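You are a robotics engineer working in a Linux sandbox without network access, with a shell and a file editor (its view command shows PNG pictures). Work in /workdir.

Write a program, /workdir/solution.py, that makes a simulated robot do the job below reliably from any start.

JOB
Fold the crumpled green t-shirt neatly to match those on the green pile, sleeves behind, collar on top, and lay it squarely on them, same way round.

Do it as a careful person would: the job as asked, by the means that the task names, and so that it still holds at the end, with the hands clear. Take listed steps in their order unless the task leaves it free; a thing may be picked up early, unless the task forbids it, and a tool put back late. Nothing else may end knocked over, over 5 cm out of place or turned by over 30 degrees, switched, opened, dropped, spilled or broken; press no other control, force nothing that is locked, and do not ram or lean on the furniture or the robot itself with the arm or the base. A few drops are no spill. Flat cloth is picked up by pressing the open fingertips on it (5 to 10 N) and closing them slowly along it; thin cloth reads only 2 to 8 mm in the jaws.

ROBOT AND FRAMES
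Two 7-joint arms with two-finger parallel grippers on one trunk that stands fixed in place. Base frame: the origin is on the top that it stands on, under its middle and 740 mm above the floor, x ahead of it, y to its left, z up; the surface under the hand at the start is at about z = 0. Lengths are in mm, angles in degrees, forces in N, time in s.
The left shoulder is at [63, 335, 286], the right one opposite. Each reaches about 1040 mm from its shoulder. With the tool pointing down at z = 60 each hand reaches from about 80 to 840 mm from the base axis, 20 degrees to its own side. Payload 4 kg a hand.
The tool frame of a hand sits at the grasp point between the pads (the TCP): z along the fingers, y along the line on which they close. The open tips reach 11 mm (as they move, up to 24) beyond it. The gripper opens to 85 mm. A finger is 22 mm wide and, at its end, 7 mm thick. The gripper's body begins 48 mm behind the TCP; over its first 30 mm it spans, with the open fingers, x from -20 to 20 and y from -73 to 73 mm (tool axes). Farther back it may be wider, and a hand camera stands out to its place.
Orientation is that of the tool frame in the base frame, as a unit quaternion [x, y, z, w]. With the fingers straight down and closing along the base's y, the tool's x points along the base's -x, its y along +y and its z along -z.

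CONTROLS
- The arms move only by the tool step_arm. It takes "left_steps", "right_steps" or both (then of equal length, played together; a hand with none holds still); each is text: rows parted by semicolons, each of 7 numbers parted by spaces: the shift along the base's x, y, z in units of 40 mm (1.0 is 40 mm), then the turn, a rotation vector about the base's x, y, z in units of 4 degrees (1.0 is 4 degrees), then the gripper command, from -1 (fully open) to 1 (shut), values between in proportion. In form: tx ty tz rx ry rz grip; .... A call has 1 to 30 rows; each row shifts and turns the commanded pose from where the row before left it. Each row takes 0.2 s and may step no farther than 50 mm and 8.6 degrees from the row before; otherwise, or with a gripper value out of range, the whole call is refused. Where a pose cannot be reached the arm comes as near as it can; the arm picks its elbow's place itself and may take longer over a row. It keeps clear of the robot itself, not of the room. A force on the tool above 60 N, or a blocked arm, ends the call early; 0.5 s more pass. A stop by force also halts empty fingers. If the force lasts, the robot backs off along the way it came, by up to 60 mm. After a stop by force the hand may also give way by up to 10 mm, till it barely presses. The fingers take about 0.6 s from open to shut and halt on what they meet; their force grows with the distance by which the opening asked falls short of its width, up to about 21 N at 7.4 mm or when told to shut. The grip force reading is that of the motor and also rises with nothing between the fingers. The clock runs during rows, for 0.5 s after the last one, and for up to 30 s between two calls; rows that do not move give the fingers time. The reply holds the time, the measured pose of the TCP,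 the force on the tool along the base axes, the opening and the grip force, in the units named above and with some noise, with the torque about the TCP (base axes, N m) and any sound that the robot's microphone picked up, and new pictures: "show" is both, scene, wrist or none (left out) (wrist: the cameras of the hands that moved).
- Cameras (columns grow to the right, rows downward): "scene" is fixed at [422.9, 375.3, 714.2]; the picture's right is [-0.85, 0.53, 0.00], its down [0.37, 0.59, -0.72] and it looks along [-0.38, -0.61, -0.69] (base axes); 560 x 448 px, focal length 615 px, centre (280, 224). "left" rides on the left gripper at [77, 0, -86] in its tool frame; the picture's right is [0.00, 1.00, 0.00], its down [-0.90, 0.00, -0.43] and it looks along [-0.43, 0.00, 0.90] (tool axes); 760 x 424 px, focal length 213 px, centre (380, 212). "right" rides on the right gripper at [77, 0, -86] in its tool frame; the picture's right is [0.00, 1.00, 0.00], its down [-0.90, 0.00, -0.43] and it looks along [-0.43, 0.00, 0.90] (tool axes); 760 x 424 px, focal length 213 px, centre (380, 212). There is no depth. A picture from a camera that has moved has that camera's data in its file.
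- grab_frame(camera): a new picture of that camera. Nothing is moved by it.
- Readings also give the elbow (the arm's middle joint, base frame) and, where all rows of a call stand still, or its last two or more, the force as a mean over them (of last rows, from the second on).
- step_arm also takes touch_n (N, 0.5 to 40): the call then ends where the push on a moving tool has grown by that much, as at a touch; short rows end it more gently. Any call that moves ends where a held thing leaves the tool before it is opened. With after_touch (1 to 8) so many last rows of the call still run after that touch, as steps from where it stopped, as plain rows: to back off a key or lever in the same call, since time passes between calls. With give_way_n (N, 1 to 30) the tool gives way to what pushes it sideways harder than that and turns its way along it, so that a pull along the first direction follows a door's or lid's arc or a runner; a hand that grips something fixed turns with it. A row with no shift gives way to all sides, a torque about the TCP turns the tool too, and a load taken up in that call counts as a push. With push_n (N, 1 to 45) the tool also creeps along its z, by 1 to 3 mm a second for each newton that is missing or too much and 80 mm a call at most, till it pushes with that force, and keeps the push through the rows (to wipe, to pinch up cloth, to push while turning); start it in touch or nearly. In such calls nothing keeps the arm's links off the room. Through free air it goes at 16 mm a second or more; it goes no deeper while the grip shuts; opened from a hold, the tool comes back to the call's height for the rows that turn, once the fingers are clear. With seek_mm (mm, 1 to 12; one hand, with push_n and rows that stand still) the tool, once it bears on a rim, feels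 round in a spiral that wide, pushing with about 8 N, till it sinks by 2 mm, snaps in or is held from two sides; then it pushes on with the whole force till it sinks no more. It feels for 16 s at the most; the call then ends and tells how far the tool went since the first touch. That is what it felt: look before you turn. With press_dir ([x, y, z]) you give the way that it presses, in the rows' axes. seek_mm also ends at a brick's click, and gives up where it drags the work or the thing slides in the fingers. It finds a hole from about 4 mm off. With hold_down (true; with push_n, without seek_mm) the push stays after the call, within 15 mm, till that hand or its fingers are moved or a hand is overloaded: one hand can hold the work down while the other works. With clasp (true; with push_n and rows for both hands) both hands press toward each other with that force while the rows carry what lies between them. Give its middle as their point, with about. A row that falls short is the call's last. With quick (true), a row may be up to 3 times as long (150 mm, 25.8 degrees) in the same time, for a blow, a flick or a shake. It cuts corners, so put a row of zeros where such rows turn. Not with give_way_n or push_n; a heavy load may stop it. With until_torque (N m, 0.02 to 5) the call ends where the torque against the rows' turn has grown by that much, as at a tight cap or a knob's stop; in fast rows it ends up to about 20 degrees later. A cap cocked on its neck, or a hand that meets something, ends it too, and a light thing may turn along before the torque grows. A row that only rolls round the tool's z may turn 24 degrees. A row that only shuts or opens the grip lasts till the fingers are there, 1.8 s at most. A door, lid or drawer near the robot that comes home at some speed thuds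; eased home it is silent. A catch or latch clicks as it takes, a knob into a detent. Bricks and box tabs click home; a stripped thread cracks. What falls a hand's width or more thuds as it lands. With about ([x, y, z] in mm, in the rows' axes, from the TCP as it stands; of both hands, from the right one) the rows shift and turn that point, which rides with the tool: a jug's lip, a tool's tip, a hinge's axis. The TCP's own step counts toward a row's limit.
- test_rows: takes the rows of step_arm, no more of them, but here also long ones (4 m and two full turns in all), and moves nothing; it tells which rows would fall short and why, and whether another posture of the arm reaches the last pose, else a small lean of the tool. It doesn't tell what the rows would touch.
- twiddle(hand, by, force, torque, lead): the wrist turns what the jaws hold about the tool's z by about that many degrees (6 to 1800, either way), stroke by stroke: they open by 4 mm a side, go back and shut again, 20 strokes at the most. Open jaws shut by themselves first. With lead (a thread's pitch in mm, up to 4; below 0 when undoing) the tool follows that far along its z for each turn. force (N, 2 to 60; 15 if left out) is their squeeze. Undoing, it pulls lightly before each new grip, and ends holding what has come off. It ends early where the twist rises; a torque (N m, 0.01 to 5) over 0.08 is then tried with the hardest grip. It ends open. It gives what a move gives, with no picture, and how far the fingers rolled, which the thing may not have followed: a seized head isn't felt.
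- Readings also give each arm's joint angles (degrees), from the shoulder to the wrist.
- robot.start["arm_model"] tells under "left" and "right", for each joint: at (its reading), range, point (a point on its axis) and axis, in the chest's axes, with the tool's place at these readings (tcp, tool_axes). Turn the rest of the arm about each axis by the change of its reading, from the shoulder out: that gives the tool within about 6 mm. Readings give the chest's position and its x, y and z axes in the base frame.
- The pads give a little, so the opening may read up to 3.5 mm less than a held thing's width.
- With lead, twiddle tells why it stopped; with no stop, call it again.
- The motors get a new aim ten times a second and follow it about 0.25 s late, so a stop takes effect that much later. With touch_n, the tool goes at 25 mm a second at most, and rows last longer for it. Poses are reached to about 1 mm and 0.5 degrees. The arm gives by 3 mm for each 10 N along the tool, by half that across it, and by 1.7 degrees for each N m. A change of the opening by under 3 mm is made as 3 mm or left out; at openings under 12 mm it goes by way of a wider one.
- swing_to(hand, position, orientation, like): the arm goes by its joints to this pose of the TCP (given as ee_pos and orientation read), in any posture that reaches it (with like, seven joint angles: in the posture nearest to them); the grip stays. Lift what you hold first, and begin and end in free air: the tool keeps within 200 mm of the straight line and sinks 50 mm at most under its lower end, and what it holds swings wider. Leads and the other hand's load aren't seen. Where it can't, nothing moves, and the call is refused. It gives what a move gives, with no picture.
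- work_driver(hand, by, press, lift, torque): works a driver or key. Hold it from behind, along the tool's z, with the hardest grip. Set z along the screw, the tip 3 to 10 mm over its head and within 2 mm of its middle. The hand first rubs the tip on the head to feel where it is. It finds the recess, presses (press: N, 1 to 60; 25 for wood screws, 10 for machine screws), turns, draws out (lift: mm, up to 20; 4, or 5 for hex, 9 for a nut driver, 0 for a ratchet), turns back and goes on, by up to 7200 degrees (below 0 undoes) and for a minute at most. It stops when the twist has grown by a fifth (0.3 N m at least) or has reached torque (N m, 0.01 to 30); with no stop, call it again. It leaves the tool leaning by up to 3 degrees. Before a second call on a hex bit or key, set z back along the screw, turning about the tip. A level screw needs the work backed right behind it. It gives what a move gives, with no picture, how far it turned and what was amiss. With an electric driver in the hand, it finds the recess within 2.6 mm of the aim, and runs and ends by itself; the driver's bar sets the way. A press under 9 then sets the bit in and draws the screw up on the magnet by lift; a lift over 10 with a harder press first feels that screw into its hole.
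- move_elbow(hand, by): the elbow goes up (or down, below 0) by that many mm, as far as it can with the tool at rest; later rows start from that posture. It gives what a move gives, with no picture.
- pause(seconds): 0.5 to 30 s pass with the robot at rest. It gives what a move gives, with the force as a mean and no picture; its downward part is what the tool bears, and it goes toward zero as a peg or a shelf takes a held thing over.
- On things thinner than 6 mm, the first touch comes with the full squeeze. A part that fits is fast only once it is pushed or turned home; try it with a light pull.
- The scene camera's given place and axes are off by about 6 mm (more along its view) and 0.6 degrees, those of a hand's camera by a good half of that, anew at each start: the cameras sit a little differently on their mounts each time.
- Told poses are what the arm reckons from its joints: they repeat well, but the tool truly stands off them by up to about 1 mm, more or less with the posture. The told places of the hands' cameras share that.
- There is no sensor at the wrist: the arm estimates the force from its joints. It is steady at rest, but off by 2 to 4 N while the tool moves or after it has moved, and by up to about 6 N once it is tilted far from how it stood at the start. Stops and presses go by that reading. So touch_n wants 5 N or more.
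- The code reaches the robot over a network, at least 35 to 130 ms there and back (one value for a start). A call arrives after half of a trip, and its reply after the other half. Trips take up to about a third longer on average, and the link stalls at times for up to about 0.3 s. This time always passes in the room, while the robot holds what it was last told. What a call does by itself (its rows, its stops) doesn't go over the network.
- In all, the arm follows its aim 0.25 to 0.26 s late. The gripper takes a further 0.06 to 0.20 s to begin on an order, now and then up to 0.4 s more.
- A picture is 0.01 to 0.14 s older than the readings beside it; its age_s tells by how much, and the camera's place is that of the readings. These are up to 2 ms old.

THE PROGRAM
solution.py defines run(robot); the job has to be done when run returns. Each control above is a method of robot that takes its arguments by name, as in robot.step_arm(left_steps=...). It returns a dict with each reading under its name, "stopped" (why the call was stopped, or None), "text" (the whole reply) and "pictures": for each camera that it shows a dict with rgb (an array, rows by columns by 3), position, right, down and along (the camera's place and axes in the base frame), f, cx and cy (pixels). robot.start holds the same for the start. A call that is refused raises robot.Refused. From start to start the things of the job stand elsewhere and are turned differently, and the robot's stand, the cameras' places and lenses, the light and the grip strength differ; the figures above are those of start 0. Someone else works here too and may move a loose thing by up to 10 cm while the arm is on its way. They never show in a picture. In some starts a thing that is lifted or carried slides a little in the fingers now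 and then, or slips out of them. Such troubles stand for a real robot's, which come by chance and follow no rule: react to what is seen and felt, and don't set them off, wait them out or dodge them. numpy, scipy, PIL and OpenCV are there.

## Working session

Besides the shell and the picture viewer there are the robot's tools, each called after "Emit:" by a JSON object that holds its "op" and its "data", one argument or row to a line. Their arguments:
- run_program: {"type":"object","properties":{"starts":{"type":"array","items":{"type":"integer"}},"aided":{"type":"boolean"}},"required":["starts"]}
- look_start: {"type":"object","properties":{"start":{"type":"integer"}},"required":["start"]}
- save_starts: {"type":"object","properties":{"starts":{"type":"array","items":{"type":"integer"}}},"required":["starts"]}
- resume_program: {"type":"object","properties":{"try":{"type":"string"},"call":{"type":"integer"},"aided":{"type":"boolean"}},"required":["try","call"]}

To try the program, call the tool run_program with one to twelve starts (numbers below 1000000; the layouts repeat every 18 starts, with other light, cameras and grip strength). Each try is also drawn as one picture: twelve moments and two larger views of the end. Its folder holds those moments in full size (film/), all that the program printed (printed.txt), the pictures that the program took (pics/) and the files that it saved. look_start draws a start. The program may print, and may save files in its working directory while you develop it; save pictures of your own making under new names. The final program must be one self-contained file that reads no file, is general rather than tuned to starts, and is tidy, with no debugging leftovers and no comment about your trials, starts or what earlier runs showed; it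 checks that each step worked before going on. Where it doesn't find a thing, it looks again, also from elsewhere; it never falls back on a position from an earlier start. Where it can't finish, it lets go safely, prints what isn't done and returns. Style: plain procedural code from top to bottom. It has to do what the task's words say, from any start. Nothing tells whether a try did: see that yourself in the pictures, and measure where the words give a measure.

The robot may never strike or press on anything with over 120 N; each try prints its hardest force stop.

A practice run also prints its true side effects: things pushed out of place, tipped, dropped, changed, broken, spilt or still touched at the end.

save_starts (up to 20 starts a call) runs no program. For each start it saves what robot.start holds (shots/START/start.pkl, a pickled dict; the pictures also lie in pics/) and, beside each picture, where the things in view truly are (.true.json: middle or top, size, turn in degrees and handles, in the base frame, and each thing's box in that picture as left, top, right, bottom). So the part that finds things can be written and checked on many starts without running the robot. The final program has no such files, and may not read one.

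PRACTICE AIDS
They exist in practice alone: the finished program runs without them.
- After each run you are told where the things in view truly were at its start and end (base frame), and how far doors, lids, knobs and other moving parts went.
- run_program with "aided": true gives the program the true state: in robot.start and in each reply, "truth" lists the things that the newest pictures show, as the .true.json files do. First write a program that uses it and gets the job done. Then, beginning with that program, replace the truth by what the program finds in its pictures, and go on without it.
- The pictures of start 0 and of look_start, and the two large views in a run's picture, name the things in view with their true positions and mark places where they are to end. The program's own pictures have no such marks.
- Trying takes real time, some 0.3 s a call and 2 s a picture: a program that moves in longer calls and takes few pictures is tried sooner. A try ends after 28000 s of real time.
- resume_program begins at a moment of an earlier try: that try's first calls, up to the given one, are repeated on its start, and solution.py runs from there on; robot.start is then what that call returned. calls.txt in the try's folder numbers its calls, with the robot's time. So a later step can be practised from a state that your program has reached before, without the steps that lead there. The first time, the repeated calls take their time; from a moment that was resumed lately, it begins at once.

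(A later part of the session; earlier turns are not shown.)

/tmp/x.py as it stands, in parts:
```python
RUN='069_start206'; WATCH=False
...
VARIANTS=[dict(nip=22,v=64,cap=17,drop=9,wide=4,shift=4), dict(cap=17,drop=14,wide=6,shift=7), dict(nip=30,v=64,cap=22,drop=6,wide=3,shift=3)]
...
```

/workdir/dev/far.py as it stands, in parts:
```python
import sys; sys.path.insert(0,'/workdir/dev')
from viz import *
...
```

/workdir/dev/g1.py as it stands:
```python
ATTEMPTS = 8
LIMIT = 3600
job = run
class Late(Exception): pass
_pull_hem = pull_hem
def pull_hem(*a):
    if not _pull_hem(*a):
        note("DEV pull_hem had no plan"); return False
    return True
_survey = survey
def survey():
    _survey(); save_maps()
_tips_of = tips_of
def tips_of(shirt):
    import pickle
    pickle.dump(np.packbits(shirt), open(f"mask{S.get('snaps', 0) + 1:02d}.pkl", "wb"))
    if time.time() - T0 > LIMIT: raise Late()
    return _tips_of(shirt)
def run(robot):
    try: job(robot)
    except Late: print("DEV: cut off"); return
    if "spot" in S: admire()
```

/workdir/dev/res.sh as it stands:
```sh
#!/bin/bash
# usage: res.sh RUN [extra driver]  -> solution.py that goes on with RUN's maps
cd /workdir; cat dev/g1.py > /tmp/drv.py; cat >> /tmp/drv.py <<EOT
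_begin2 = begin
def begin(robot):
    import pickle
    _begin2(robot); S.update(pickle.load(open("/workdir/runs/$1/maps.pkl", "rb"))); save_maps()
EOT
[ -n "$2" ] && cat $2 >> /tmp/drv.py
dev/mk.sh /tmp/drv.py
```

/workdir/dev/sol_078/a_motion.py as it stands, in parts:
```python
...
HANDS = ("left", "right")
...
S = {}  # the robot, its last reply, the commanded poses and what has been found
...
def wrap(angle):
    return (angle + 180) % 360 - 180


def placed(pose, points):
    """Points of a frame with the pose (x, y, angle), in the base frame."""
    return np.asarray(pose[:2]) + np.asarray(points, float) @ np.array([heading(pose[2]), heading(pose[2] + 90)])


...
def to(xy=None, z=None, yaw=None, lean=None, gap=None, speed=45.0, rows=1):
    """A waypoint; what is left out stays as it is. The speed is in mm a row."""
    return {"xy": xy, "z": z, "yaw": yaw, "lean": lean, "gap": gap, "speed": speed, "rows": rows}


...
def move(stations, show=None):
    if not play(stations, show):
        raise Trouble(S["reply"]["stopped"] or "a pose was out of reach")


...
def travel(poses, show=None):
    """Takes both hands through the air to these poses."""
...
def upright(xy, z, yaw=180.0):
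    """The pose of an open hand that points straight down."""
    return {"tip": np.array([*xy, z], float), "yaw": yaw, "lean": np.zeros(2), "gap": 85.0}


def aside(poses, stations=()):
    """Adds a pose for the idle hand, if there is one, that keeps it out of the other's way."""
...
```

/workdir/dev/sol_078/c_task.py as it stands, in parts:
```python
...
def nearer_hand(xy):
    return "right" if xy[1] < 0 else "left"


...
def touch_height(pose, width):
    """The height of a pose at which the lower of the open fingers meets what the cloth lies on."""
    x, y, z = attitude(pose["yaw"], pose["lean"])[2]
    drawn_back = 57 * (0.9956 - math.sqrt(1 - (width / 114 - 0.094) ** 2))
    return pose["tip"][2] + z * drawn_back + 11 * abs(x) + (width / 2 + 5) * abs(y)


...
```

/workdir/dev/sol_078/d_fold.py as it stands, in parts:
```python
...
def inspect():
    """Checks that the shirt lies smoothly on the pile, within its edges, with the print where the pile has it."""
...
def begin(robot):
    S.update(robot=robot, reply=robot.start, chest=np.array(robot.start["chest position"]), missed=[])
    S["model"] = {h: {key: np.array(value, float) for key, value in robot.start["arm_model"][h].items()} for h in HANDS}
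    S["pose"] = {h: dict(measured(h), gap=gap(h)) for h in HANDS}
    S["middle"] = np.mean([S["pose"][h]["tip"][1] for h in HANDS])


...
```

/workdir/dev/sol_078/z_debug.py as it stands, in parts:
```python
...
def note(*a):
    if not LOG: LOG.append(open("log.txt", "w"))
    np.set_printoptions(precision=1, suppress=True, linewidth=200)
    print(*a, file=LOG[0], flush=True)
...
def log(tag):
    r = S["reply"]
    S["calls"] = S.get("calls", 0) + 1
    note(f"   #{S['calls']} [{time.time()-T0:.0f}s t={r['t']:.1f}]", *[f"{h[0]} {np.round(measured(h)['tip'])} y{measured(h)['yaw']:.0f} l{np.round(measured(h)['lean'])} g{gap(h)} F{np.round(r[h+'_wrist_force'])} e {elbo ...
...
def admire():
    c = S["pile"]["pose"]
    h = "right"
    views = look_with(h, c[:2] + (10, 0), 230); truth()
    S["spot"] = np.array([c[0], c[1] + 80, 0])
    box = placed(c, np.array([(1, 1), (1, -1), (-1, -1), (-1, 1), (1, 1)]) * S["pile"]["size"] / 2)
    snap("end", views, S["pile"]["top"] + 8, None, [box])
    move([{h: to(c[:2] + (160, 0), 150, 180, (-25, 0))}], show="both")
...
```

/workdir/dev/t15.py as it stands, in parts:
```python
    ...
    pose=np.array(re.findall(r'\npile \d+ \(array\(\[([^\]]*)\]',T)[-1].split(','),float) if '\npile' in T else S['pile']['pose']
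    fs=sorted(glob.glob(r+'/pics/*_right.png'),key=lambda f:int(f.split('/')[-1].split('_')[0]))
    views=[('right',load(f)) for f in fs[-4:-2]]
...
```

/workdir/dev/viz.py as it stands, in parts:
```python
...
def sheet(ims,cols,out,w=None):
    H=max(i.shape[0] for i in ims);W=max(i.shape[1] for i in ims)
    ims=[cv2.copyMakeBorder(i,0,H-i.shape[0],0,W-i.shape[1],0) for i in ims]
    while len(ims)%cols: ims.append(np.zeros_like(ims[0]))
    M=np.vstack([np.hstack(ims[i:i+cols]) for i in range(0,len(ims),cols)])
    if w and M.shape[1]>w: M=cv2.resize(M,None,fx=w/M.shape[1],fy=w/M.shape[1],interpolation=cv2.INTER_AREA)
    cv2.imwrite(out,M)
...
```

View /workdir/v/a.png

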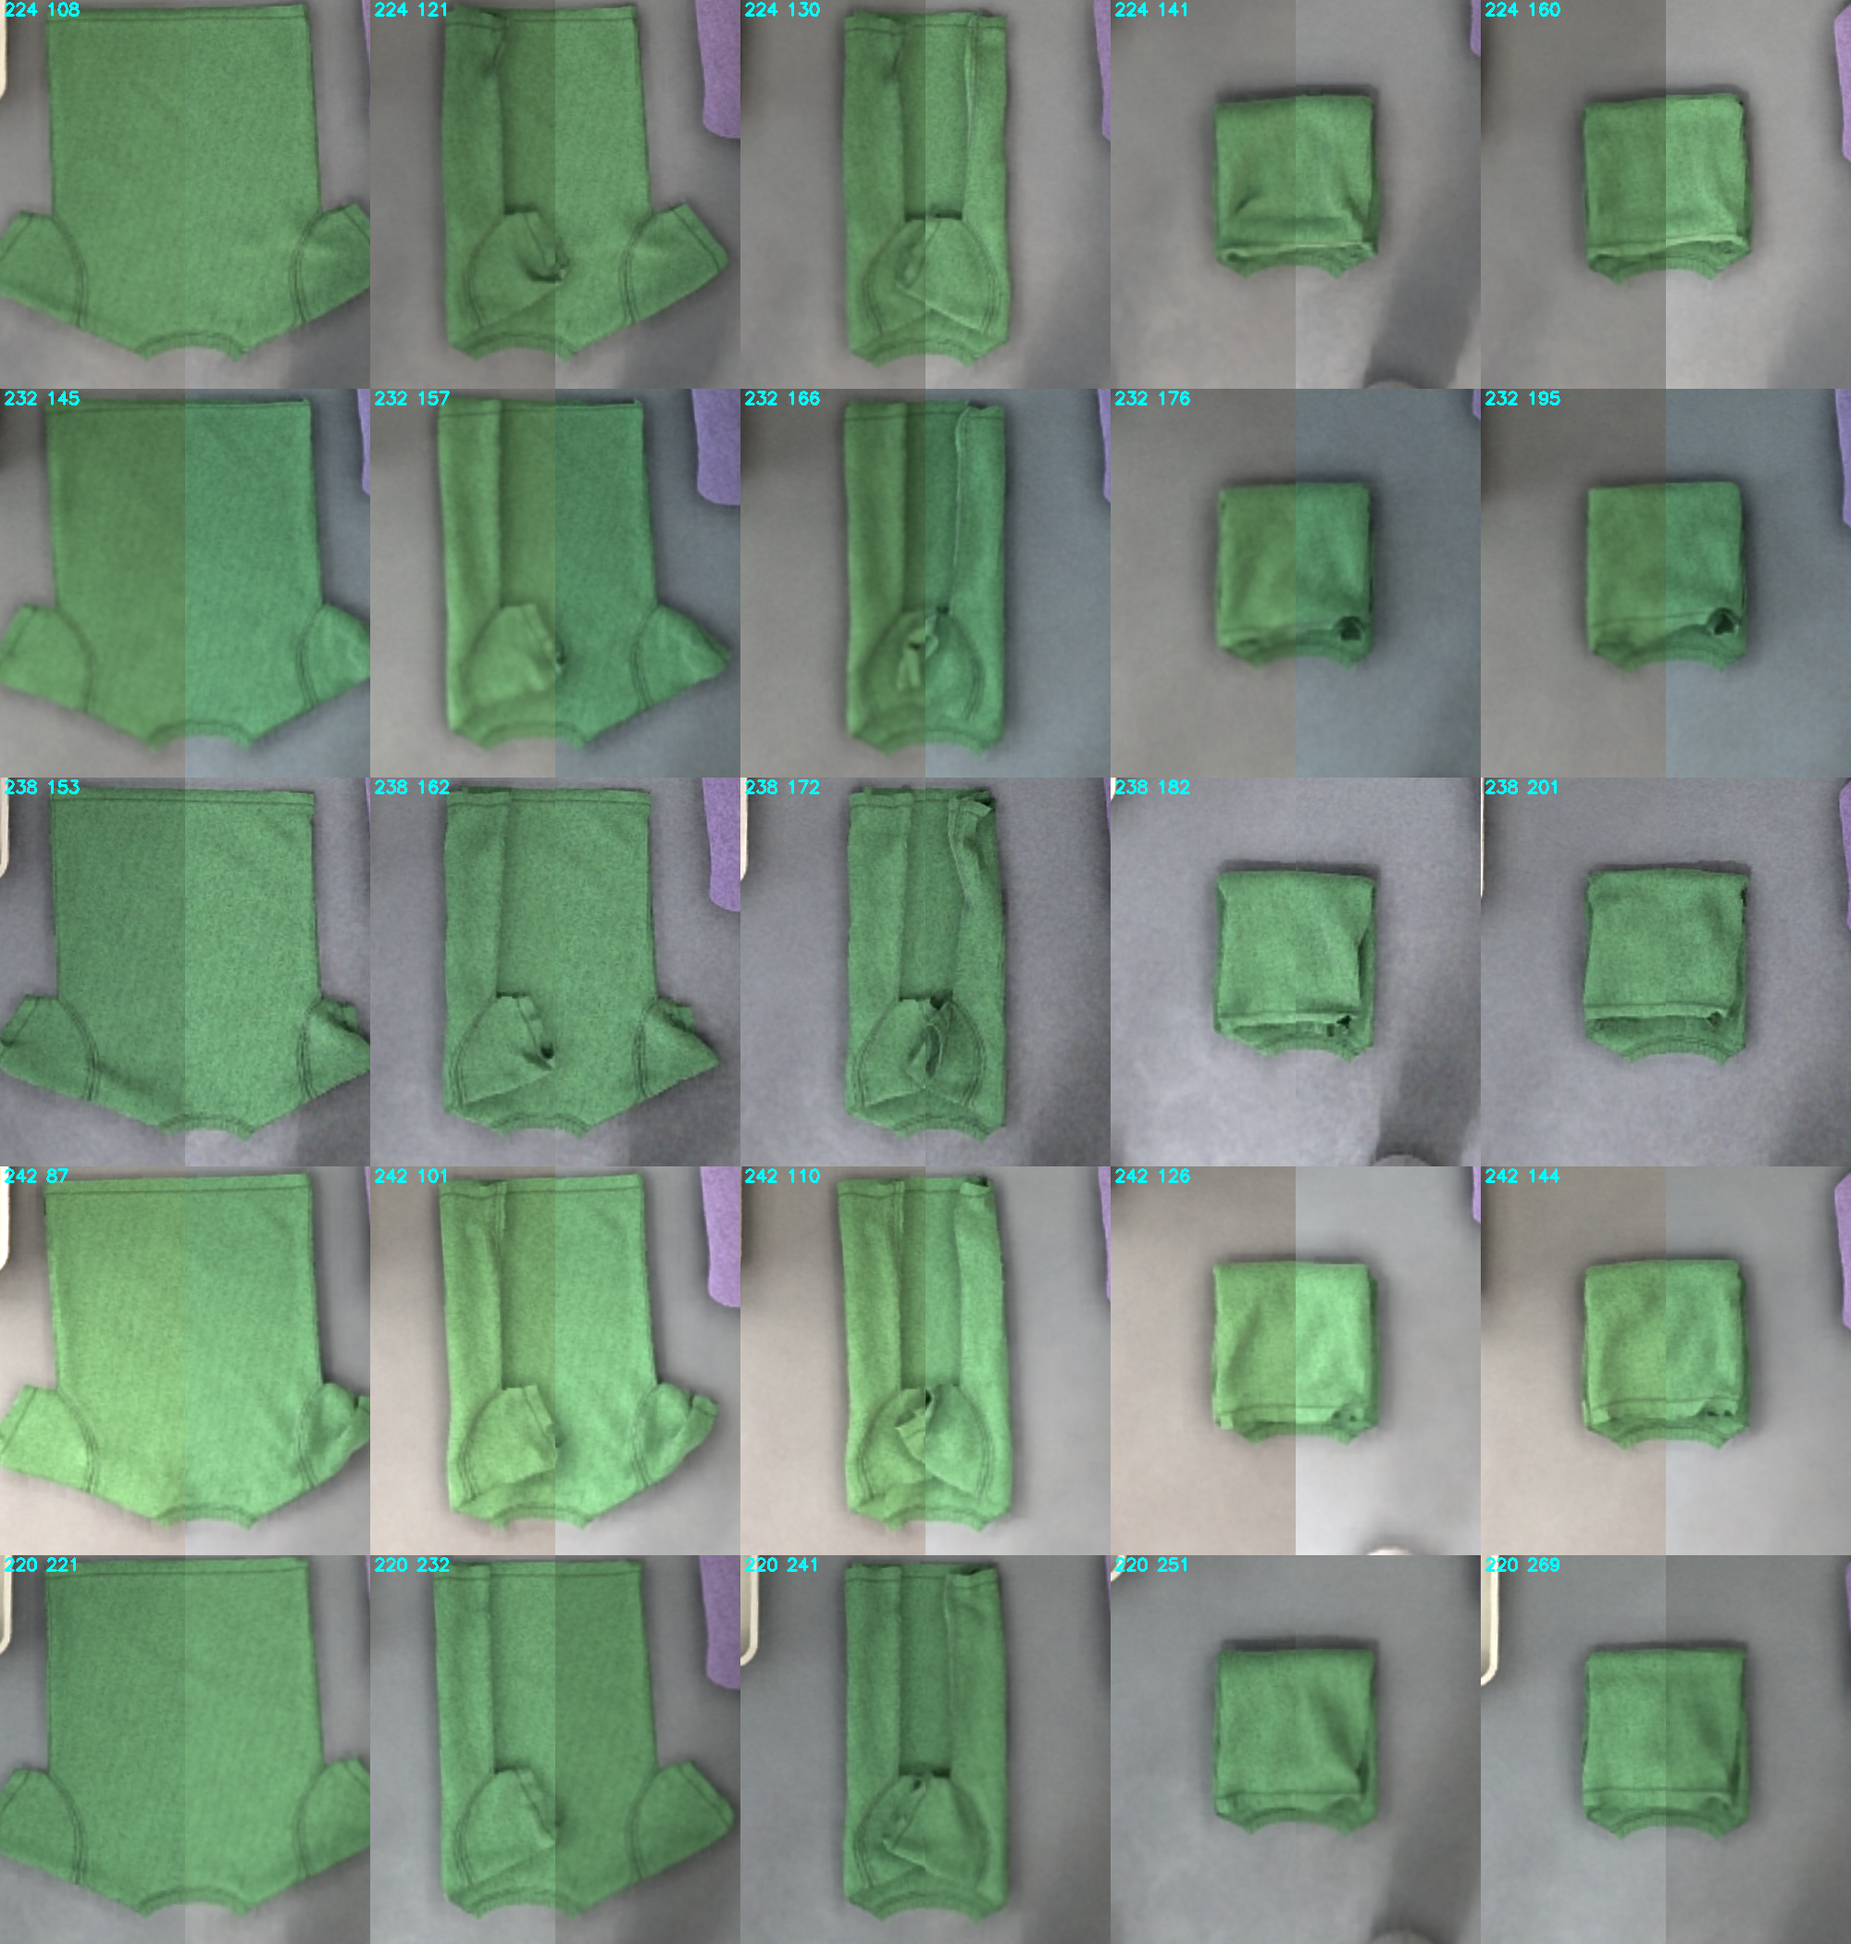

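```bash
cd /workdir; cat > dev/side.py <<'EOF'
import sys; sys.path.insert(0,'/workdir/dev')
from viz import *
ims=[]
for a in sys.argv[1:]:
  for r in sorted(glob.glob('runs/'+a+'*')):
    f=sorted(glob.glob(r+'/pics/*_right.png'),key=lambda f:int(f.split('/')[-1].split('_')[0]))[-1]
    im=cv2.imread(f)[130:300,280:480]
    im=cv2.resize(cv2.convertScaleAbs(im,alpha=1.5),None,fx=3,fy=3,interpolation=cv2.INTER_CUBIC)
    cv2.putText(im,r[5:],(4,16),0,.6,(255,255,0),2); ims.append(im)
sheet(ims,3,'v/a.png')
EOF
python3 dev/side.py 078_start224 078_start232 078_start238 078_start242 078_start220 078_start241; grep -A14 "CHECK the folded shirt" runs/078_start224/log.txt | tail -15 | cut -c1-250; tail -22 runs/078_start224/calls.txt
```

```text
CHECK the folded shirt [ 329.3 -229.8    2.4] 0.97 0.962 50:-88/86 110:-89/87 180:-86/86 u 3/203
   chosen 60 -16 26 [(272, array([ 6.4, -9.7])), (272, array([ 6.1, 10.3]))]
   #111 [1319s t=362.9] l [ 359. -160.  103.] y272 l[  7. -10.] g60.1 F[ 0. -0.  0.] e -82 j 78 40 31 91 -28 44 -128 | r [ 366. -298.  101.] y272 l[ 6. 10.] g54.5 F[0. 1. 2.] e 47 j -28 16 -26 133 -8 27 102 |
   #112 [1320s t=364.0] l [ 359. -160.   35.] y272 l[  7. -10.] g60.1 F[-0.  1.  1.] e -79 j 75 45 27 94 -32 36 -124 | r [ 366. -298.   33.] y272 l[ 6. 10.] g54.5 F[0. 1. 1.] e 61 j -22 28 -21 137 -3 10 99 |
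   #113 [1333s t=365.9] l [ 358. -161.    2.] y272 l[  7. -10.] g60.1 F[0. 1. 2.] e -75 j 74 48 24 95 -34 31 -123 | r [ 366. -298.    2.] y273 l[ 6. 10.] g54.5 F[-2.  1.  3.] e 65 j -20 35 -19 138 -2 3 99 |
   #114 [1364s t=368.5] l [ 387. -160.   19.] y272 l[  7. -10.] g5.3 F[-0. -0.  1.] e -77 j 71 48 25 91 -33 36 -122 | r [ 391. -298.   18.] y272 l[ 6. 10.] g6.9 F[ 2.  2. -0.] e 62 j -20 32 -19 134 -2 9 98 |
   #115 [1424s t=375.1] l [ 249. -564.  245.] y259 l[ -0. -46.] g5.3 F[-0. -4.  1.] e -29 j 79 61 22 32 -40 48 -138 | r [ 250. -708.  250.] y270 l[-5.  0.] g6.3 F[-1.  4.  1.] e 5 j -60 20 0 89 5 74 149 |
   #116 [1473s t=379.7] l [ 323. -563.   89.] y263 l[-10. -51.] g5.3 F[ 0. -6.  1.] e -0 j 64 76 3 32 -54 39 -114 | r [ 323. -707.   78.] y270 l[-28.  -0.] g6.3 F[-0.  4.  5.] e 0 j -41 48 2 79 18 74 125 |
   #117 [1495s t=382.9] l [ 378. -562.  173.] y263 l[  7. -50.] g35.6 F[ 0. -3.  2.] e -23 j 70 68 16 34 -44 35 -126 | r [ 377. -707.  162.] y271 l[-11.  -0.] g36.0 F[-2.  1. -0.] e 16 j -47 37 -4 79 11 73 130 |
   #118 [1501s t=387.9] l [342. 335. 302.] y180 l[ 0. -1.] g84.8 F[1. 0. 1.] e 29 j 42 -6 40 107 3 77 -3 | r [ 330. -632.  133.] y181 l[ 0. -0.] g85.1 F[ 0. -1. -1.] e -29 j -37 24 16 108 -8 49 57 |
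   #119 [1530s t=391.9] l [343. 334. 303.] y180 l[ 0. -0.] g84.8 F[ 1. -0.  0.] e 27 j 42 -6 40 107 4 77 -3 | r [ 359. -632.  133.] y181 l[ 0. -0.] g85.1 F[-1.  2. -0.] e -29 j -35 25 15 104 -8 51 54 |
   #120 [1533s t=393.8] l [343. 334. 303.] y180 l[ 0. -0.] g84.8 F[0. 0. 0.] e 27 j 42 -6 40 107 4 77 -3 | r [ 293. -587.  291.] y180 l[0. 0.] g85.1 F[1. 0. 0.] e -7 j -33 5 17 99 -2 75 50 |
   #121 [1534s t=394.8] l [343. 334. 303.] y180 l[ 0. -0.] g84.8 F[0. 0. 0.] e 27 j 42 -6 40 107 3 77 -3 | r [ 292. -677.  291.] y180 l[-0.  0.] g85.1 F[-2. -0.  1.] e -26 j -41 16 21 87 -6 78 63 |
   #122 [1535s t=396.6] l [343. 334. 303.] y180 l[ 0. -0.] g84.8 F[0. 0. 0.] e 27 j 42 -6 40 107 4 77 -3 | r [ 292. -677.  291.] y180 l[-0.  0.] g85.1 F[-2. -2. -0.] e 4 j -56 16 1 87 0 78 57 |
print height 92 0.915106870246812
119 337.1 s step_arm
120 338.2 s step_arm
121 340.0 s step_arm
122 342.6 s step_arm
123 344.7 s step_arm
124 346.9 s step_arm
125 349.9 s step_arm
126 359.9 s test_rows
127 362.9 s step_arm
128 364.0 s step_arm
129 365.9 s step_arm
130 368.5 s step_arm
131 375.1 s step_arm
132 379.7 s step_arm
133 382.9 s step_arm
134 387.9 s step_arm
135 391.9 s step_arm
136 393.8 s step_arm
137 394.8 s step_arm
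138 396.6 s swing_to
139 398.5 s step_arm
140 400.0 s step_arm
```

View /workdir/v/a.png

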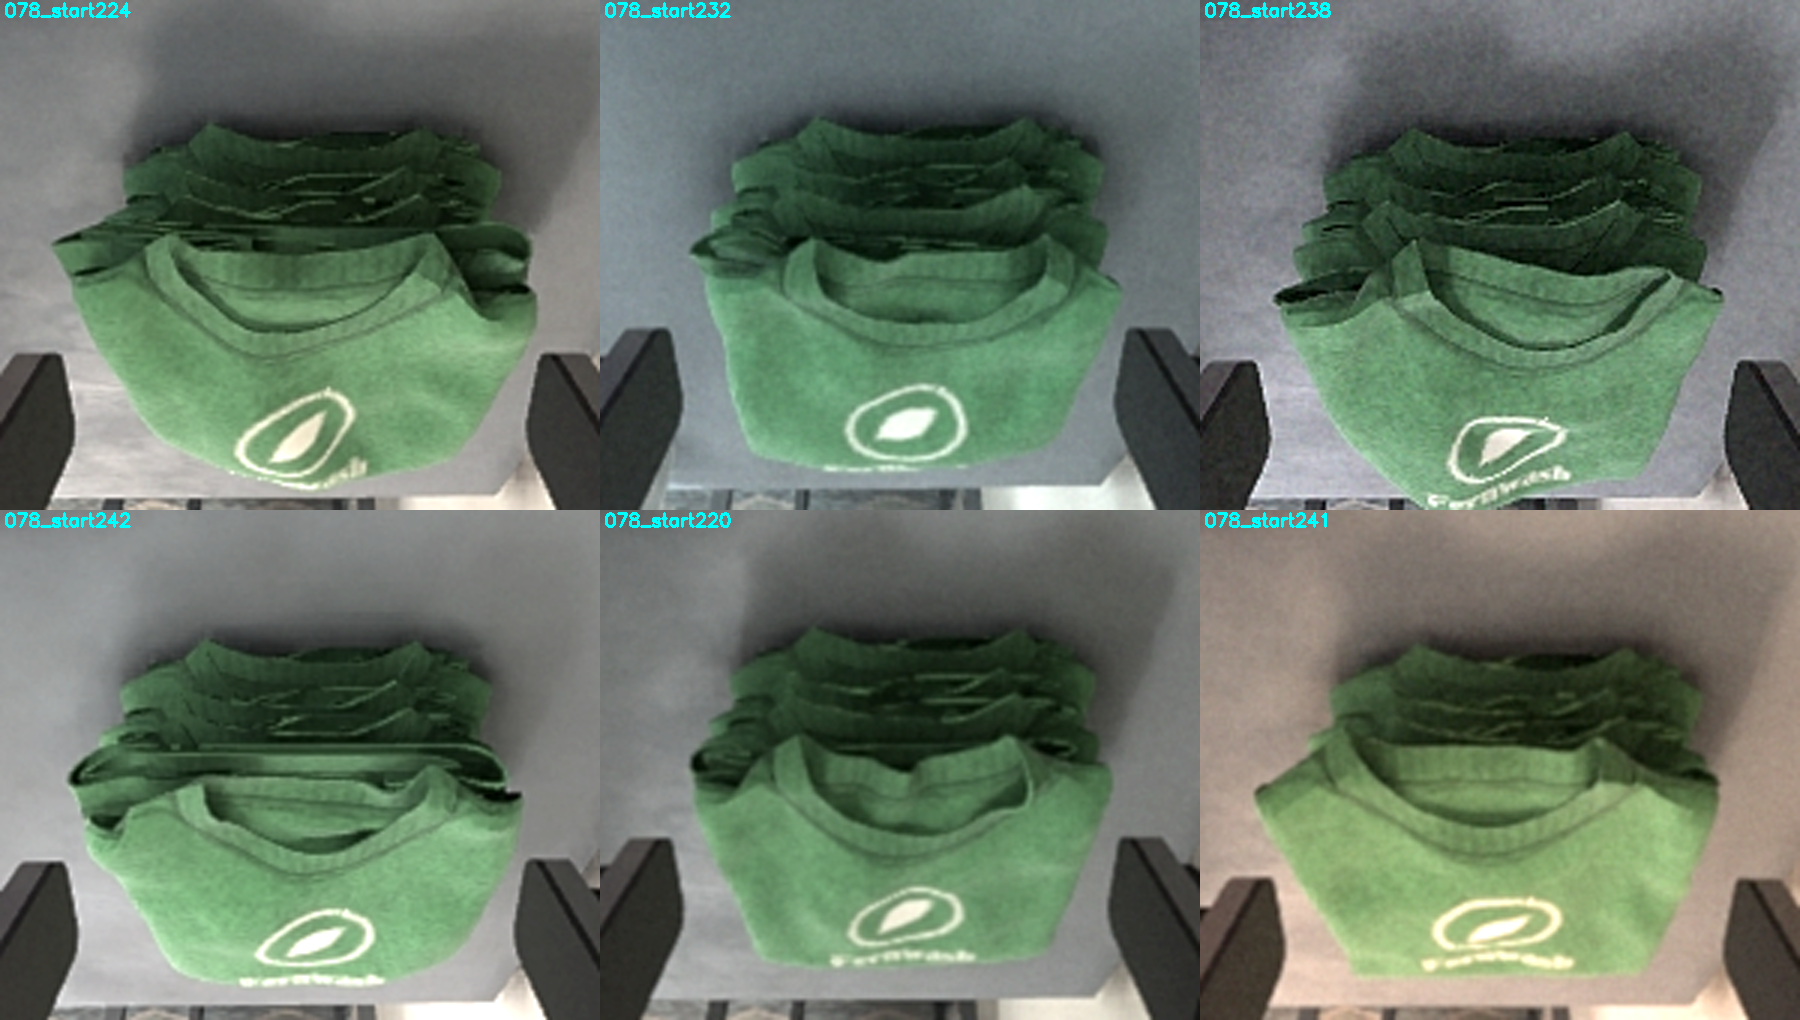

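View /workdir/runs/078_start224/film.png

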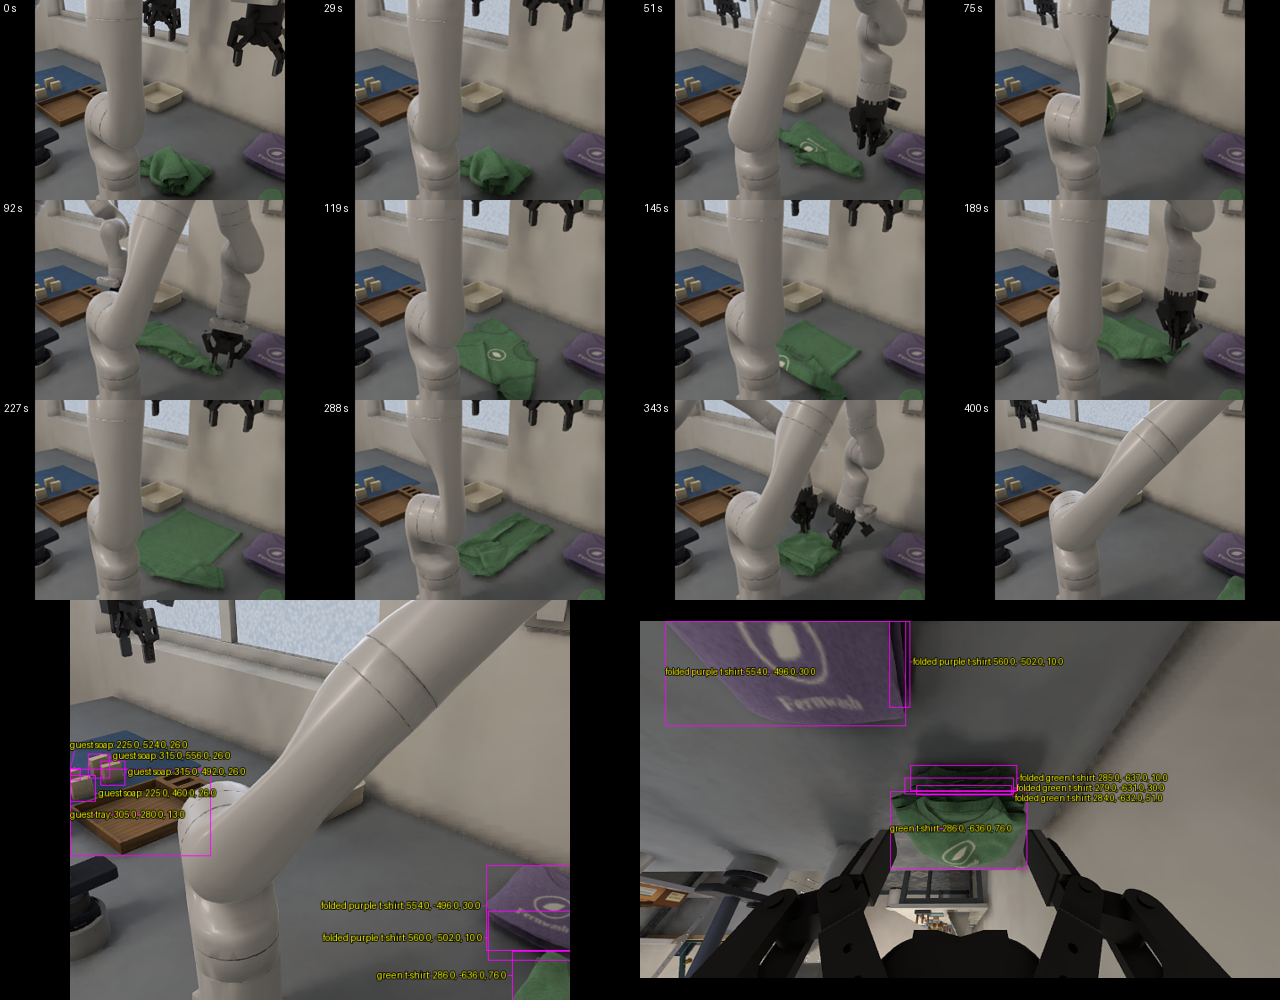

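```bash
cd /workdir; cat > dev/x_pat.py <<'EOF'
import os
def claim():
    for i in range(100):
        try:
            os.mkdir(f"/workdir/cache/claim/{i}"); return i
        except FileExistsError: pass
ERR = dict(zip(HANDS, np.array([float(x) for x in __import__("re").search(r'mount errors \d+ \[(.*?)\]', open("/workdir/runs/" + RUN + "/log.txt").read()).group(1).split()]).reshape(2, 6)))
def ready(xy, gap):
    pile = S["pile"]["pose"]; h = nearer_hand(pile)
    travel(aside({h: dict(upright(xy, S["pile height"] + 85, 180 + wrap(pile[2] - 180)), gap=gap)}))
    return h
def level(up, gap): return S["pile height"] + up + touch_height(upright((0, 0), 0), gap)
def part(us, up, g0=14, g1=85):
    pile = S["pile"]["pose"]
    h = ready(placed(pile, (us[0], 0)), g0)
    for u in us:
        move([{h: to(placed(pile, (u, 0)), gap=g0, rows=3)}, {h: to(z=level(up, g0), speed=15)}, {h: to(rows=2)}])
        move([{h: to(z=level(up, g), gap=g, rows=2)} for g in np.linspace(g0, g1, 5)[1:]] + [{h: to(rows=2)}])
        move([{h: to(z=level(up + 50, g1))}])
def stroke(u0, u1, up, gap=85):
    pile = S["pile"]["pose"]
    h = ready(placed(pile, (u0, 0)), gap)
    move([{h: to(z=level(up, gap), speed=15)}, {h: to(rows=2)}, {h: to(placed(pile, (u1, 0)), speed=6)}, {h: to(rows=2)}])
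    move([{h: to(z=level(up + 60, gap))}])
def run(robot):
    begin(robot); S["mount errors"] = ERR; S["pile height"] = 60.0
    V = VARIANTS[claim()]; note("VARIANT", V); print("lies on the pile", V)
    try:
        exec(V); inspect()
    except Trouble as e: note("TROUBLE", e)
    admire()
EOF
cat > dev/xp.sh <<'EOF'
#!/bin/bash
cd /workdir; rm -rf cache/claim; mkdir -p cache/claim; (echo "RUN='$1'; VARIANTS=$2"; cat dev/x_pat.py) > /tmp/x.py; dev/res.sh $1 /tmp/x.py
EOF
cat > dev/rep.sh <<'EOF'
#!/bin/bash
cd /workdir; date; for r in "$@"; do grep -E "VARIANT|INSPECT|MISSED|TROUBLE|no plan|SHORT" runs/$r*/log.txt; grep truth runs/$r*/log.txt | tail -1; done; python3 dev/ends.py "$@"; cp v/a.png v/b.png; python3 dev/side.py "$@"
python3 -c "
import cv2,numpy as np
a,b=cv2.imread('v/b.png'),cv2.imread('v/a.png'); b=cv2.resize(b,None,fx=a.shape[1]/b.shape[1],fy=a.shape[1]/b.shape[1]); cv2.imwrite('v/a.png',np.vstack([a,b]))"
EOF
chmod +x dev/xp.sh dev/rep.sh; dev/xp.sh 078_start224 "['part((72,30),17); smooth()','part((65,),12); smooth()','stroke(20,80,17,40); smooth()']"
```

```text
built
```

Emit:
{"op": "resume_program", "data": {
  "try": "078_start224",
  "call": 133,
  "aided": true
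}}

```text
start 224: the program ran to its end; ended at 415 s after 14 calls; force stops 0; side effects: none; picture: runs/079_start224/film.png
truly, at the start (base frame, mm): green t-shirt middle [268.0, -318.0, 22.0], its own corners (two of the hem, then the upper outer ends) [[200.0, -342.0, 17.0], [213.0, -313.0, 2.0], [262.0, -346.0, 1.0], [253.0, -203.0, 1.0]], the middle of its top edge [306.0, -315.0, 4.0], 23% lying open; folded green t-shirt middle [284.0, -632.0, 51.0], turned -90.0 degrees; folded purple t-shirt middle [554.0, -496.0, 30.0], turned -89.0 degrees; folded green t-shirt middle [279.0, -631.0, 30.0], turned -89.0 degrees; peg basket middle [575.0, 60.0, 25.0], turned -90.0 degrees; folded purple t-shirt middle [560.0, -502.0, 10.0], turned -91.0 degrees; folded green t-shirt middle [285.0, -637.0, 10.0], turned -91.0 degrees
truly, at the end (base frame, mm): green t-shirt middle [285.0, -628.0, 74.0], its own corners (two of the hem, then the upper outer ends) [[373.0, -595.0, 71.0], [377.0, -695.0, 76.0], [303.0, -599.0, 80.0], [312.0, -665.0, 71.0]], the middle of its top edge [369.0, -612.0, 68.0], 27% lying open; folded green t-shirt middle [284.0, -632.0, 51.0], turned -90.0 degrees; folded purple t-shirt middle [554.0, -496.0, 30.0], turned -89.0 degrees; folded green t-shirt middle [279.0, -631.0, 30.0], turned -89.0 degrees; folded green t-shirt middle [285.0, -637.0, 10.0], turned -91.0 degrees; folded purple t-shirt middle [560.0, -502.0, 10.0], turned -91.0 degrees; guest tray middle [305.0, 280.0, 13.0], turned -90.0 degrees; guest soap middle [315.0, 492.0, 26.0], turned -94.0 degrees; guest soap middle [225.0, 460.0, 26.0], turned -99.0 degrees; guest soap middle [225.0, 524.0, 26.0], turned -89.0 degrees; guest soap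 middle [315.0, 556.0, 26.0], turned -84.0 degrees; guest soap middle [225.0, 588.0, 26.0], turned -79.0 degrees
lies on the pile part((72,30),17); smooth()
```

Emit:
{"op": "resume_program", "data": {
  "try": "078_start224",
  "call": 133,
  "aided": true
}}

```text
start 224: the program ran to its end; ended at 411 s after 11 calls; force stops 0; side effects: none; picture: runs/080_start224/film.png
truly, at the start (base frame, mm): green t-shirt middle [268.0, -318.0, 22.0], its own corners (two of the hem, then the upper outer ends) [[200.0, -342.0, 17.0], [213.0, -313.0, 2.0], [262.0, -346.0, 1.0], [253.0, -203.0, 1.0]], the middle of its top edge [306.0, -315.0, 4.0], 23% lying open; folded green t-shirt middle [284.0, -632.0, 51.0], turned -90.0 degrees; folded purple t-shirt middle [554.0, -496.0, 30.0], turned -89.0 degrees; folded green t-shirt middle [279.0, -631.0, 30.0], turned -89.0 degrees; peg basket middle [575.0, 60.0, 25.0], turned -90.0 degrees; folded purple t-shirt middle [560.0, -502.0, 10.0], turned -91.0 degrees; folded green t-shirt middle [285.0, -637.0, 10.0], turned -91.0 degrees
truly, at the end (base frame, mm): green t-shirt middle [282.0, -631.0, 74.0], its own corners (two of the hem, then the upper outer ends) [[374.0, -601.0, 71.0], [372.0, -696.0, 77.0], [303.0, -606.0, 81.0], [305.0, -673.0, 71.0]], the middle of its top edge [365.0, -624.0, 72.0], 27% lying open; folded green t-shirt middle [284.0, -632.0, 51.0], turned -90.0 degrees; folded purple t-shirt middle [554.0, -496.0, 30.0], turned -89.0 degrees; folded green t-shirt middle [279.0, -631.0, 30.0], turned -89.0 degrees; folded green t-shirt middle [285.0, -637.0, 10.0], turned -91.0 degrees; folded purple t-shirt middle [560.0, -502.0, 10.0], turned -91.0 degrees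; guest tray middle [305.0, 280.0, 13.0], turned -90.0 degrees; guest soap middle [315.0, 492.0, 26.0], turned -94.0 degrees; guest soap middle [225.0, 460.0, 26.0], turned -99.0 degrees; guest soap middle [225.0, 524.0, 26.0], turned -89.0 degrees; guest soap middle [315.0, 556.0, 26.0], turned -84.0 degrees; guest soap middle [225.0, 588.0, 26.0], turned -79.0 degrees
lies on the pile part((65,),12); smooth()
```

Emit:
{"op": "resume_program", "data": {
  "try": "078_start224",
  "call": 133,
  "aided": true
}}

```text
start 224: the program ran to its end; ended at 410 s after 9 calls; force stops 0; side effects: none; picture: runs/081_start224/film.png
truly, at the start (base frame, mm): green t-shirt middle [268.0, -318.0, 22.0], its own corners (two of the hem, then the upper outer ends) [[200.0, -342.0, 17.0], [213.0, -313.0, 2.0], [262.0, -346.0, 1.0], [253.0, -203.0, 1.0]], the middle of its top edge [306.0, -315.0, 4.0], 23% lying open; folded green t-shirt middle [284.0, -632.0, 51.0], turned -90.0 degrees; folded purple t-shirt middle [554.0, -496.0, 30.0], turned -89.0 degrees; folded green t-shirt middle [279.0, -631.0, 30.0], turned -89.0 degrees; peg basket middle [575.0, 60.0, 25.0], turned -90.0 degrees; folded purple t-shirt middle [560.0, -502.0, 10.0], turned -91.0 degrees; folded green t-shirt middle [285.0, -637.0, 10.0], turned -91.0 degrees
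truly, at the end (base frame, mm): green t-shirt middle [265.0, -634.0, 76.0], its own corners (two of the hem, then the upper outer ends) [[366.0, -601.0, 72.0], [370.0, -694.0, 79.0], [291.0, -610.0, 80.0], [286.0, -673.0, 74.0]], the middle of its top edge [334.0, -618.0, 82.0], 27% lying open; folded green t-shirt middle [284.0, -632.0, 51.0], turned -90.0 degrees; folded purple t-shirt middle [554.0, -496.0, 30.0], turned -89.0 degrees; folded green t-shirt middle [279.0, -631.0, 30.0], turned -89.0 degrees; folded green t-shirt middle [285.0, -637.0, 10.0], turned -91.0 degrees; folded purple t-shirt middle [560.0, -502.0, 10.0], turned -91.0 degrees; guest tray middle [305.0, 280.0, 13.0], turned -90.0 degrees; guest soap middle [315.0, 492.0, 26.0], turned -94.0 degrees; guest soap middle [225.0, 460.0, 26.0], turned -99.0 degrees; guest soap middle [225.0, 524.0, 26.0], turned -89.0 degrees; guest soap middle [315.0, 556.0, 26.0], turned -84.0 degrees; guest soap middle [225.0, 588.0, 26.0], turned -79.0 degrees
lies on the pile stroke(20,80,17,40); smooth()
```

```bash
cd /workdir; dev/rep.sh 079 080 081; grep "#" runs/080*/log.txt | cut -d'|' -f2 | cut -c1-70
```

```text
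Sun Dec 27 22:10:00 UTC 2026
VARIANT part((72,30),17); smooth()
INSPECT 81 57 511 542 overhang 15 shift [ -2.1 -11.6] creased 0.0
   truth [[373, -595, 71], [377, -695, 76], [303, -599, 80], [312, -665, 71]] neck [369.0, -612.0, 68.0] open 0.27 top 95.0
VARIANT part((65,),12); smooth()
INSPECT 84 57 504 542 overhang 6 shift [  4.6 -10.3] creased 0.0
   truth [[374, -601, 71], [372, -696, 77], [303, -606, 81], [305, -673, 71]] neck [365.0, -624.0, 72.0] open 0.27 top 96.0
VARIANT stroke(20,80,17,40); smooth()
INSPECT 85 57 260 542
TROUBLE the shirt does not lie face up on the pile
   truth [[366, -601, 72], [370, -694, 79], [291, -610, 80], [286, -673, 74]] neck [334.0, -618.0, 82.0] open 0.27 top 114.0
 r [ 218. -632.  145.] y181 l[ 0. -0.] g13.9 F[ 0.  0. -1.] e -21 j -4
 r [ 218. -632.   73.] y181 l[ 0. -0.] g13.9 F[0. 2. 5.] e -28 j -52 2
 r [ 218. -632.   59.] y181 l[ 0. -0.] g85.1 F[1. 2. 3.] e -27 j -53 2
 r [ 218. -632.  108.] y181 l[ 0. -0.] g85.1 F[-1. -0. -0.] e -25 j -5
 r [ 331. -631.  132.] y181 l[ 0. -0.] g85.1 F[0. 1. 2.] e -26 j -38 2
 r [ 359. -632.  132.] y181 l[ 0. -0.] g85.1 F[-0.  1. -0.] e -30 j -3
 r [ 293. -587.  290.] y180 l[0. 0.] g85.1 F[ 0.  2. -1.] e -7 j -33 5
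 r [ 292. -678.  290.] y180 l[0. 0.] g85.1 F[-3.  2.  0.] e -26 j -41 
 r [ 292. -678.  290.] y180 l[0. 0.] g85.1 F[-0.  0.  0.] e 5 j -56 15
 r [ 292. -631.  230.] y180 l[0. 0.] g85.1 F[ 0. -2.  1.] e 6 j -53 13
 r [ 442. -632.  151.] y180 l[-25.   0.] g85.1 F[ 0. -0.  0.] e 3 j -3
```

View /workdir/v/a.png

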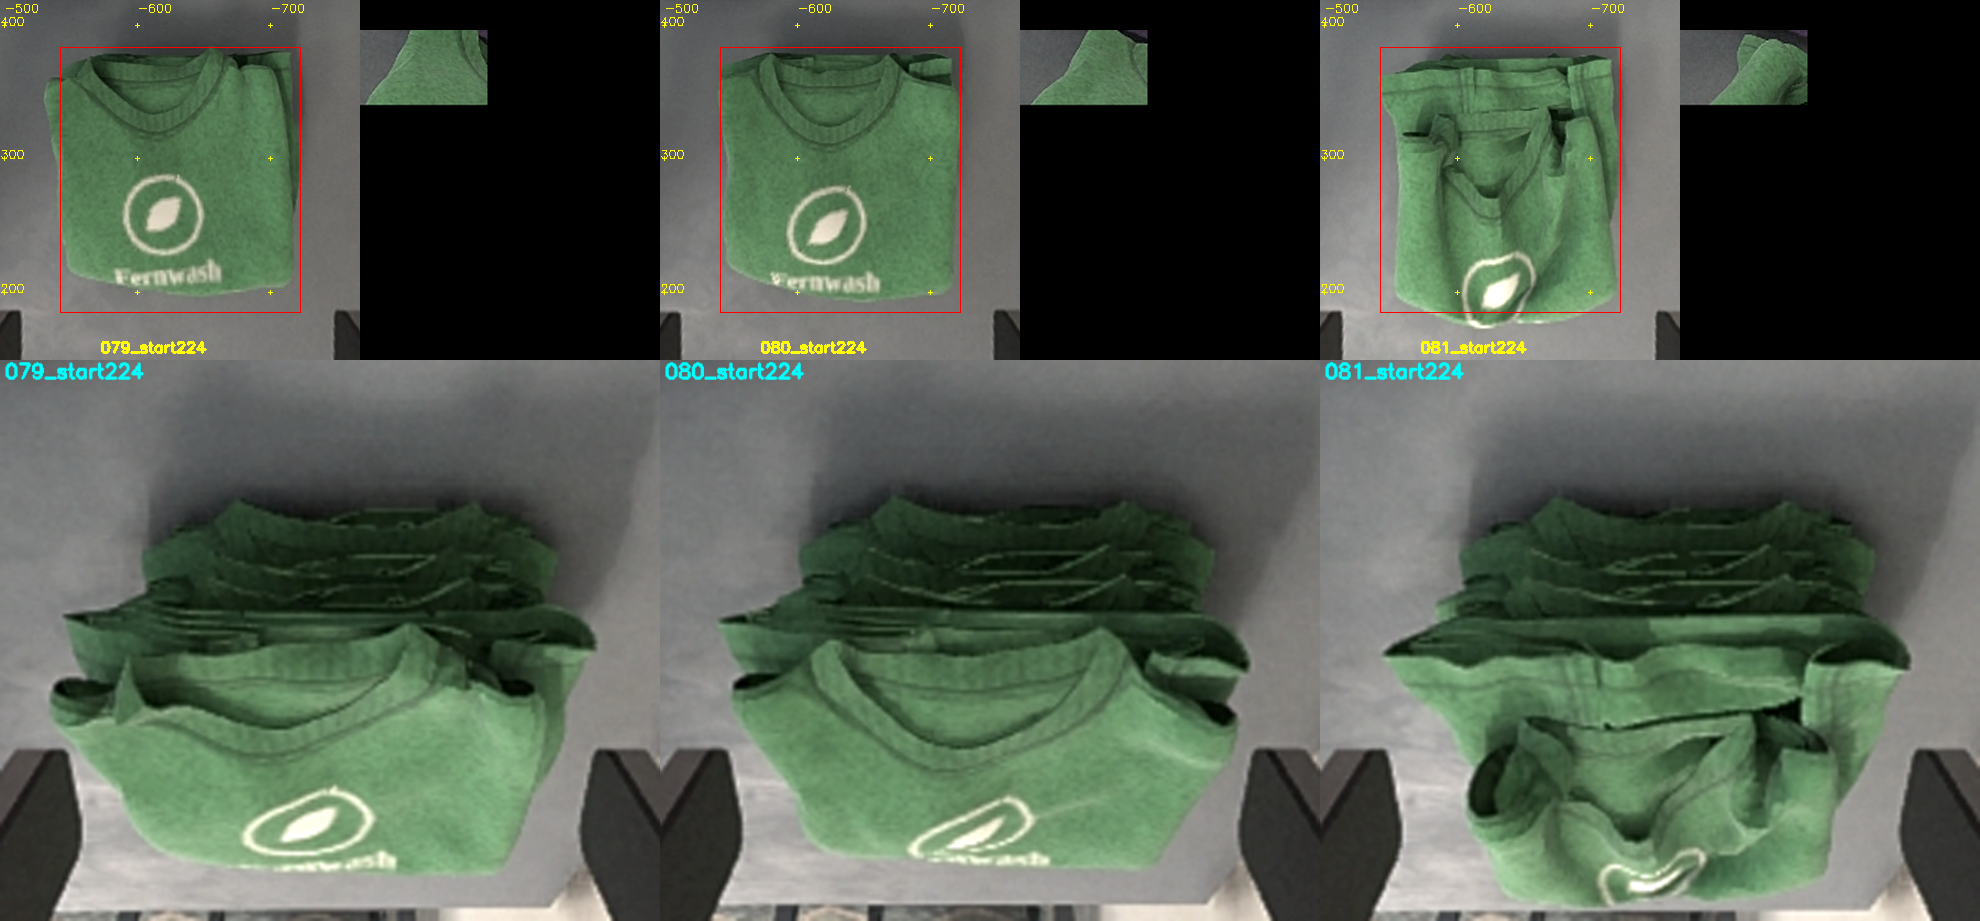

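```bash
cd /workdir; dev/xp.sh 078_start224 "['part((65,),10,14,15); smooth()','part((65,),12,14,42); smooth()','smooth(); part((70,),12,14,50)']"
```

```text
built
```

Emit:
{"op": "resume_program", "data": {
  "try": "078_start224",
  "call": 133,
  "aided": true
}}

```text
start 224: the program ran to its end; ended at 411 s after 11 calls; force stops 0; side effects: none; picture: runs/082_start224/film.png
truly, at the start (base frame, mm): green t-shirt middle [268.0, -318.0, 22.0], its own corners (two of the hem, then the upper outer ends) [[200.0, -342.0, 17.0], [213.0, -313.0, 2.0], [262.0, -346.0, 1.0], [253.0, -203.0, 1.0]], the middle of its top edge [306.0, -315.0, 4.0], 23% lying open; folded green t-shirt middle [284.0, -632.0, 51.0], turned -90.0 degrees; folded purple t-shirt middle [554.0, -496.0, 30.0], turned -89.0 degrees; folded green t-shirt middle [279.0, -631.0, 30.0], turned -89.0 degrees; peg basket middle [575.0, 60.0, 25.0], turned -90.0 degrees; folded purple t-shirt middle [560.0, -502.0, 10.0], turned -91.0 degrees; folded green t-shirt middle [285.0, -637.0, 10.0], turned -91.0 degrees
truly, at the end (base frame, mm): green t-shirt middle [283.0, -636.0, 75.0], its own corners (two of the hem, then the upper outer ends) [[374.0, -602.0, 71.0], [372.0, -695.0, 71.0], [303.0, -610.0, 83.0], [308.0, -677.0, 71.0]], the middle of its top edge [363.0, -627.0, 68.0], 26% lying open; folded green t-shirt middle [284.0, -632.0, 51.0], turned -90.0 degrees; folded purple t-shirt middle [554.0, -496.0, 30.0], turned -89.0 degrees; folded green t-shirt middle [279.0, -631.0, 30.0], turned -89.0 degrees; folded green t-shirt middle [285.0, -637.0, 10.0], turned -91.0 degrees; folded purple t-shirt middle [560.0, -502.0, 10.0], turned -91.0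 degrees; guest tray middle [305.0, 280.0, 13.0], turned -90.0 degrees; guest soap middle [315.0, 492.0, 26.0], turned -94.0 degrees; guest soap middle [225.0, 460.0, 26.0], turned -99.0 degrees; guest soap middle [225.0, 524.0, 26.0], turned -89.0 degrees; guest soap middle [315.0, 556.0, 26.0], turned -84.0 degrees; guest soap middle [225.0, 588.0, 26.0], turned -79.0 degrees
lies on the pile part((65,),10,14,15); smooth()
```

Emit:
{"op": "resume_program", "data": {
  "try": "078_start224",
  "call": 133,
  "aided": true
}}

```text
start 224: the program ran to its end; ended at 411 s after 11 calls; force stops 0; side effects: none; picture: runs/083_start224/film.png
truly, at the start (base frame, mm): green t-shirt middle [268.0, -318.0, 22.0], its own corners (two of the hem, then the upper outer ends) [[200.0, -342.0, 17.0], [213.0, -313.0, 2.0], [262.0, -346.0, 1.0], [253.0, -203.0, 1.0]], the middle of its top edge [306.0, -315.0, 4.0], 23% lying open; folded green t-shirt middle [284.0, -632.0, 51.0], turned -90.0 degrees; folded purple t-shirt middle [554.0, -496.0, 30.0], turned -89.0 degrees; folded green t-shirt middle [279.0, -631.0, 30.0], turned -89.0 degrees; peg basket middle [575.0, 60.0, 25.0], turned -90.0 degrees; folded purple t-shirt middle [560.0, -502.0, 10.0], turned -91.0 degrees; folded green t-shirt middle [285.0, -637.0, 10.0], turned -91.0 degrees
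truly, at the end (base frame, mm): green t-shirt middle [282.0, -633.0, 74.0], its own corners (two of the hem, then the upper outer ends) [[374.0, -602.0, 71.0], [372.0, -694.0, 72.0], [303.0, -607.0, 82.0], [306.0, -674.0, 71.0]], the middle of its top edge [361.0, -627.0, 67.0], 26% lying open; folded green t-shirt middle [284.0, -632.0, 51.0], turned -90.0 degrees; folded purple t-shirt middle [554.0, -496.0, 30.0], turned -89.0 degrees; folded green t-shirt middle [279.0, -631.0, 30.0], turned -89.0 degrees; folded green t-shirt middle [285.0, -637.0, 10.0], turned -91.0 degrees; folded purple t-shirt middle [560.0, -502.0, 10.0], turned -91.0 degrees; guest tray middle [305.0, 280.0, 13.0], turned -90.0 degrees; guest soap middle [315.0, 492.0, 26.0], turned -94.0 degrees; guest soap middle [225.0, 460.0, 26.0], turned -99.0 degrees; guest soap middle [225.0, 524.0, 26.0], turned -89.0 degrees; guest soap middle [315.0, 556.0, 26.0], turned -84.0 degrees; guest soap middle [225.0, 588.0, 26.0], turned -79.0 degrees
lies on the pile part((65,),12,14,42); smooth()
```

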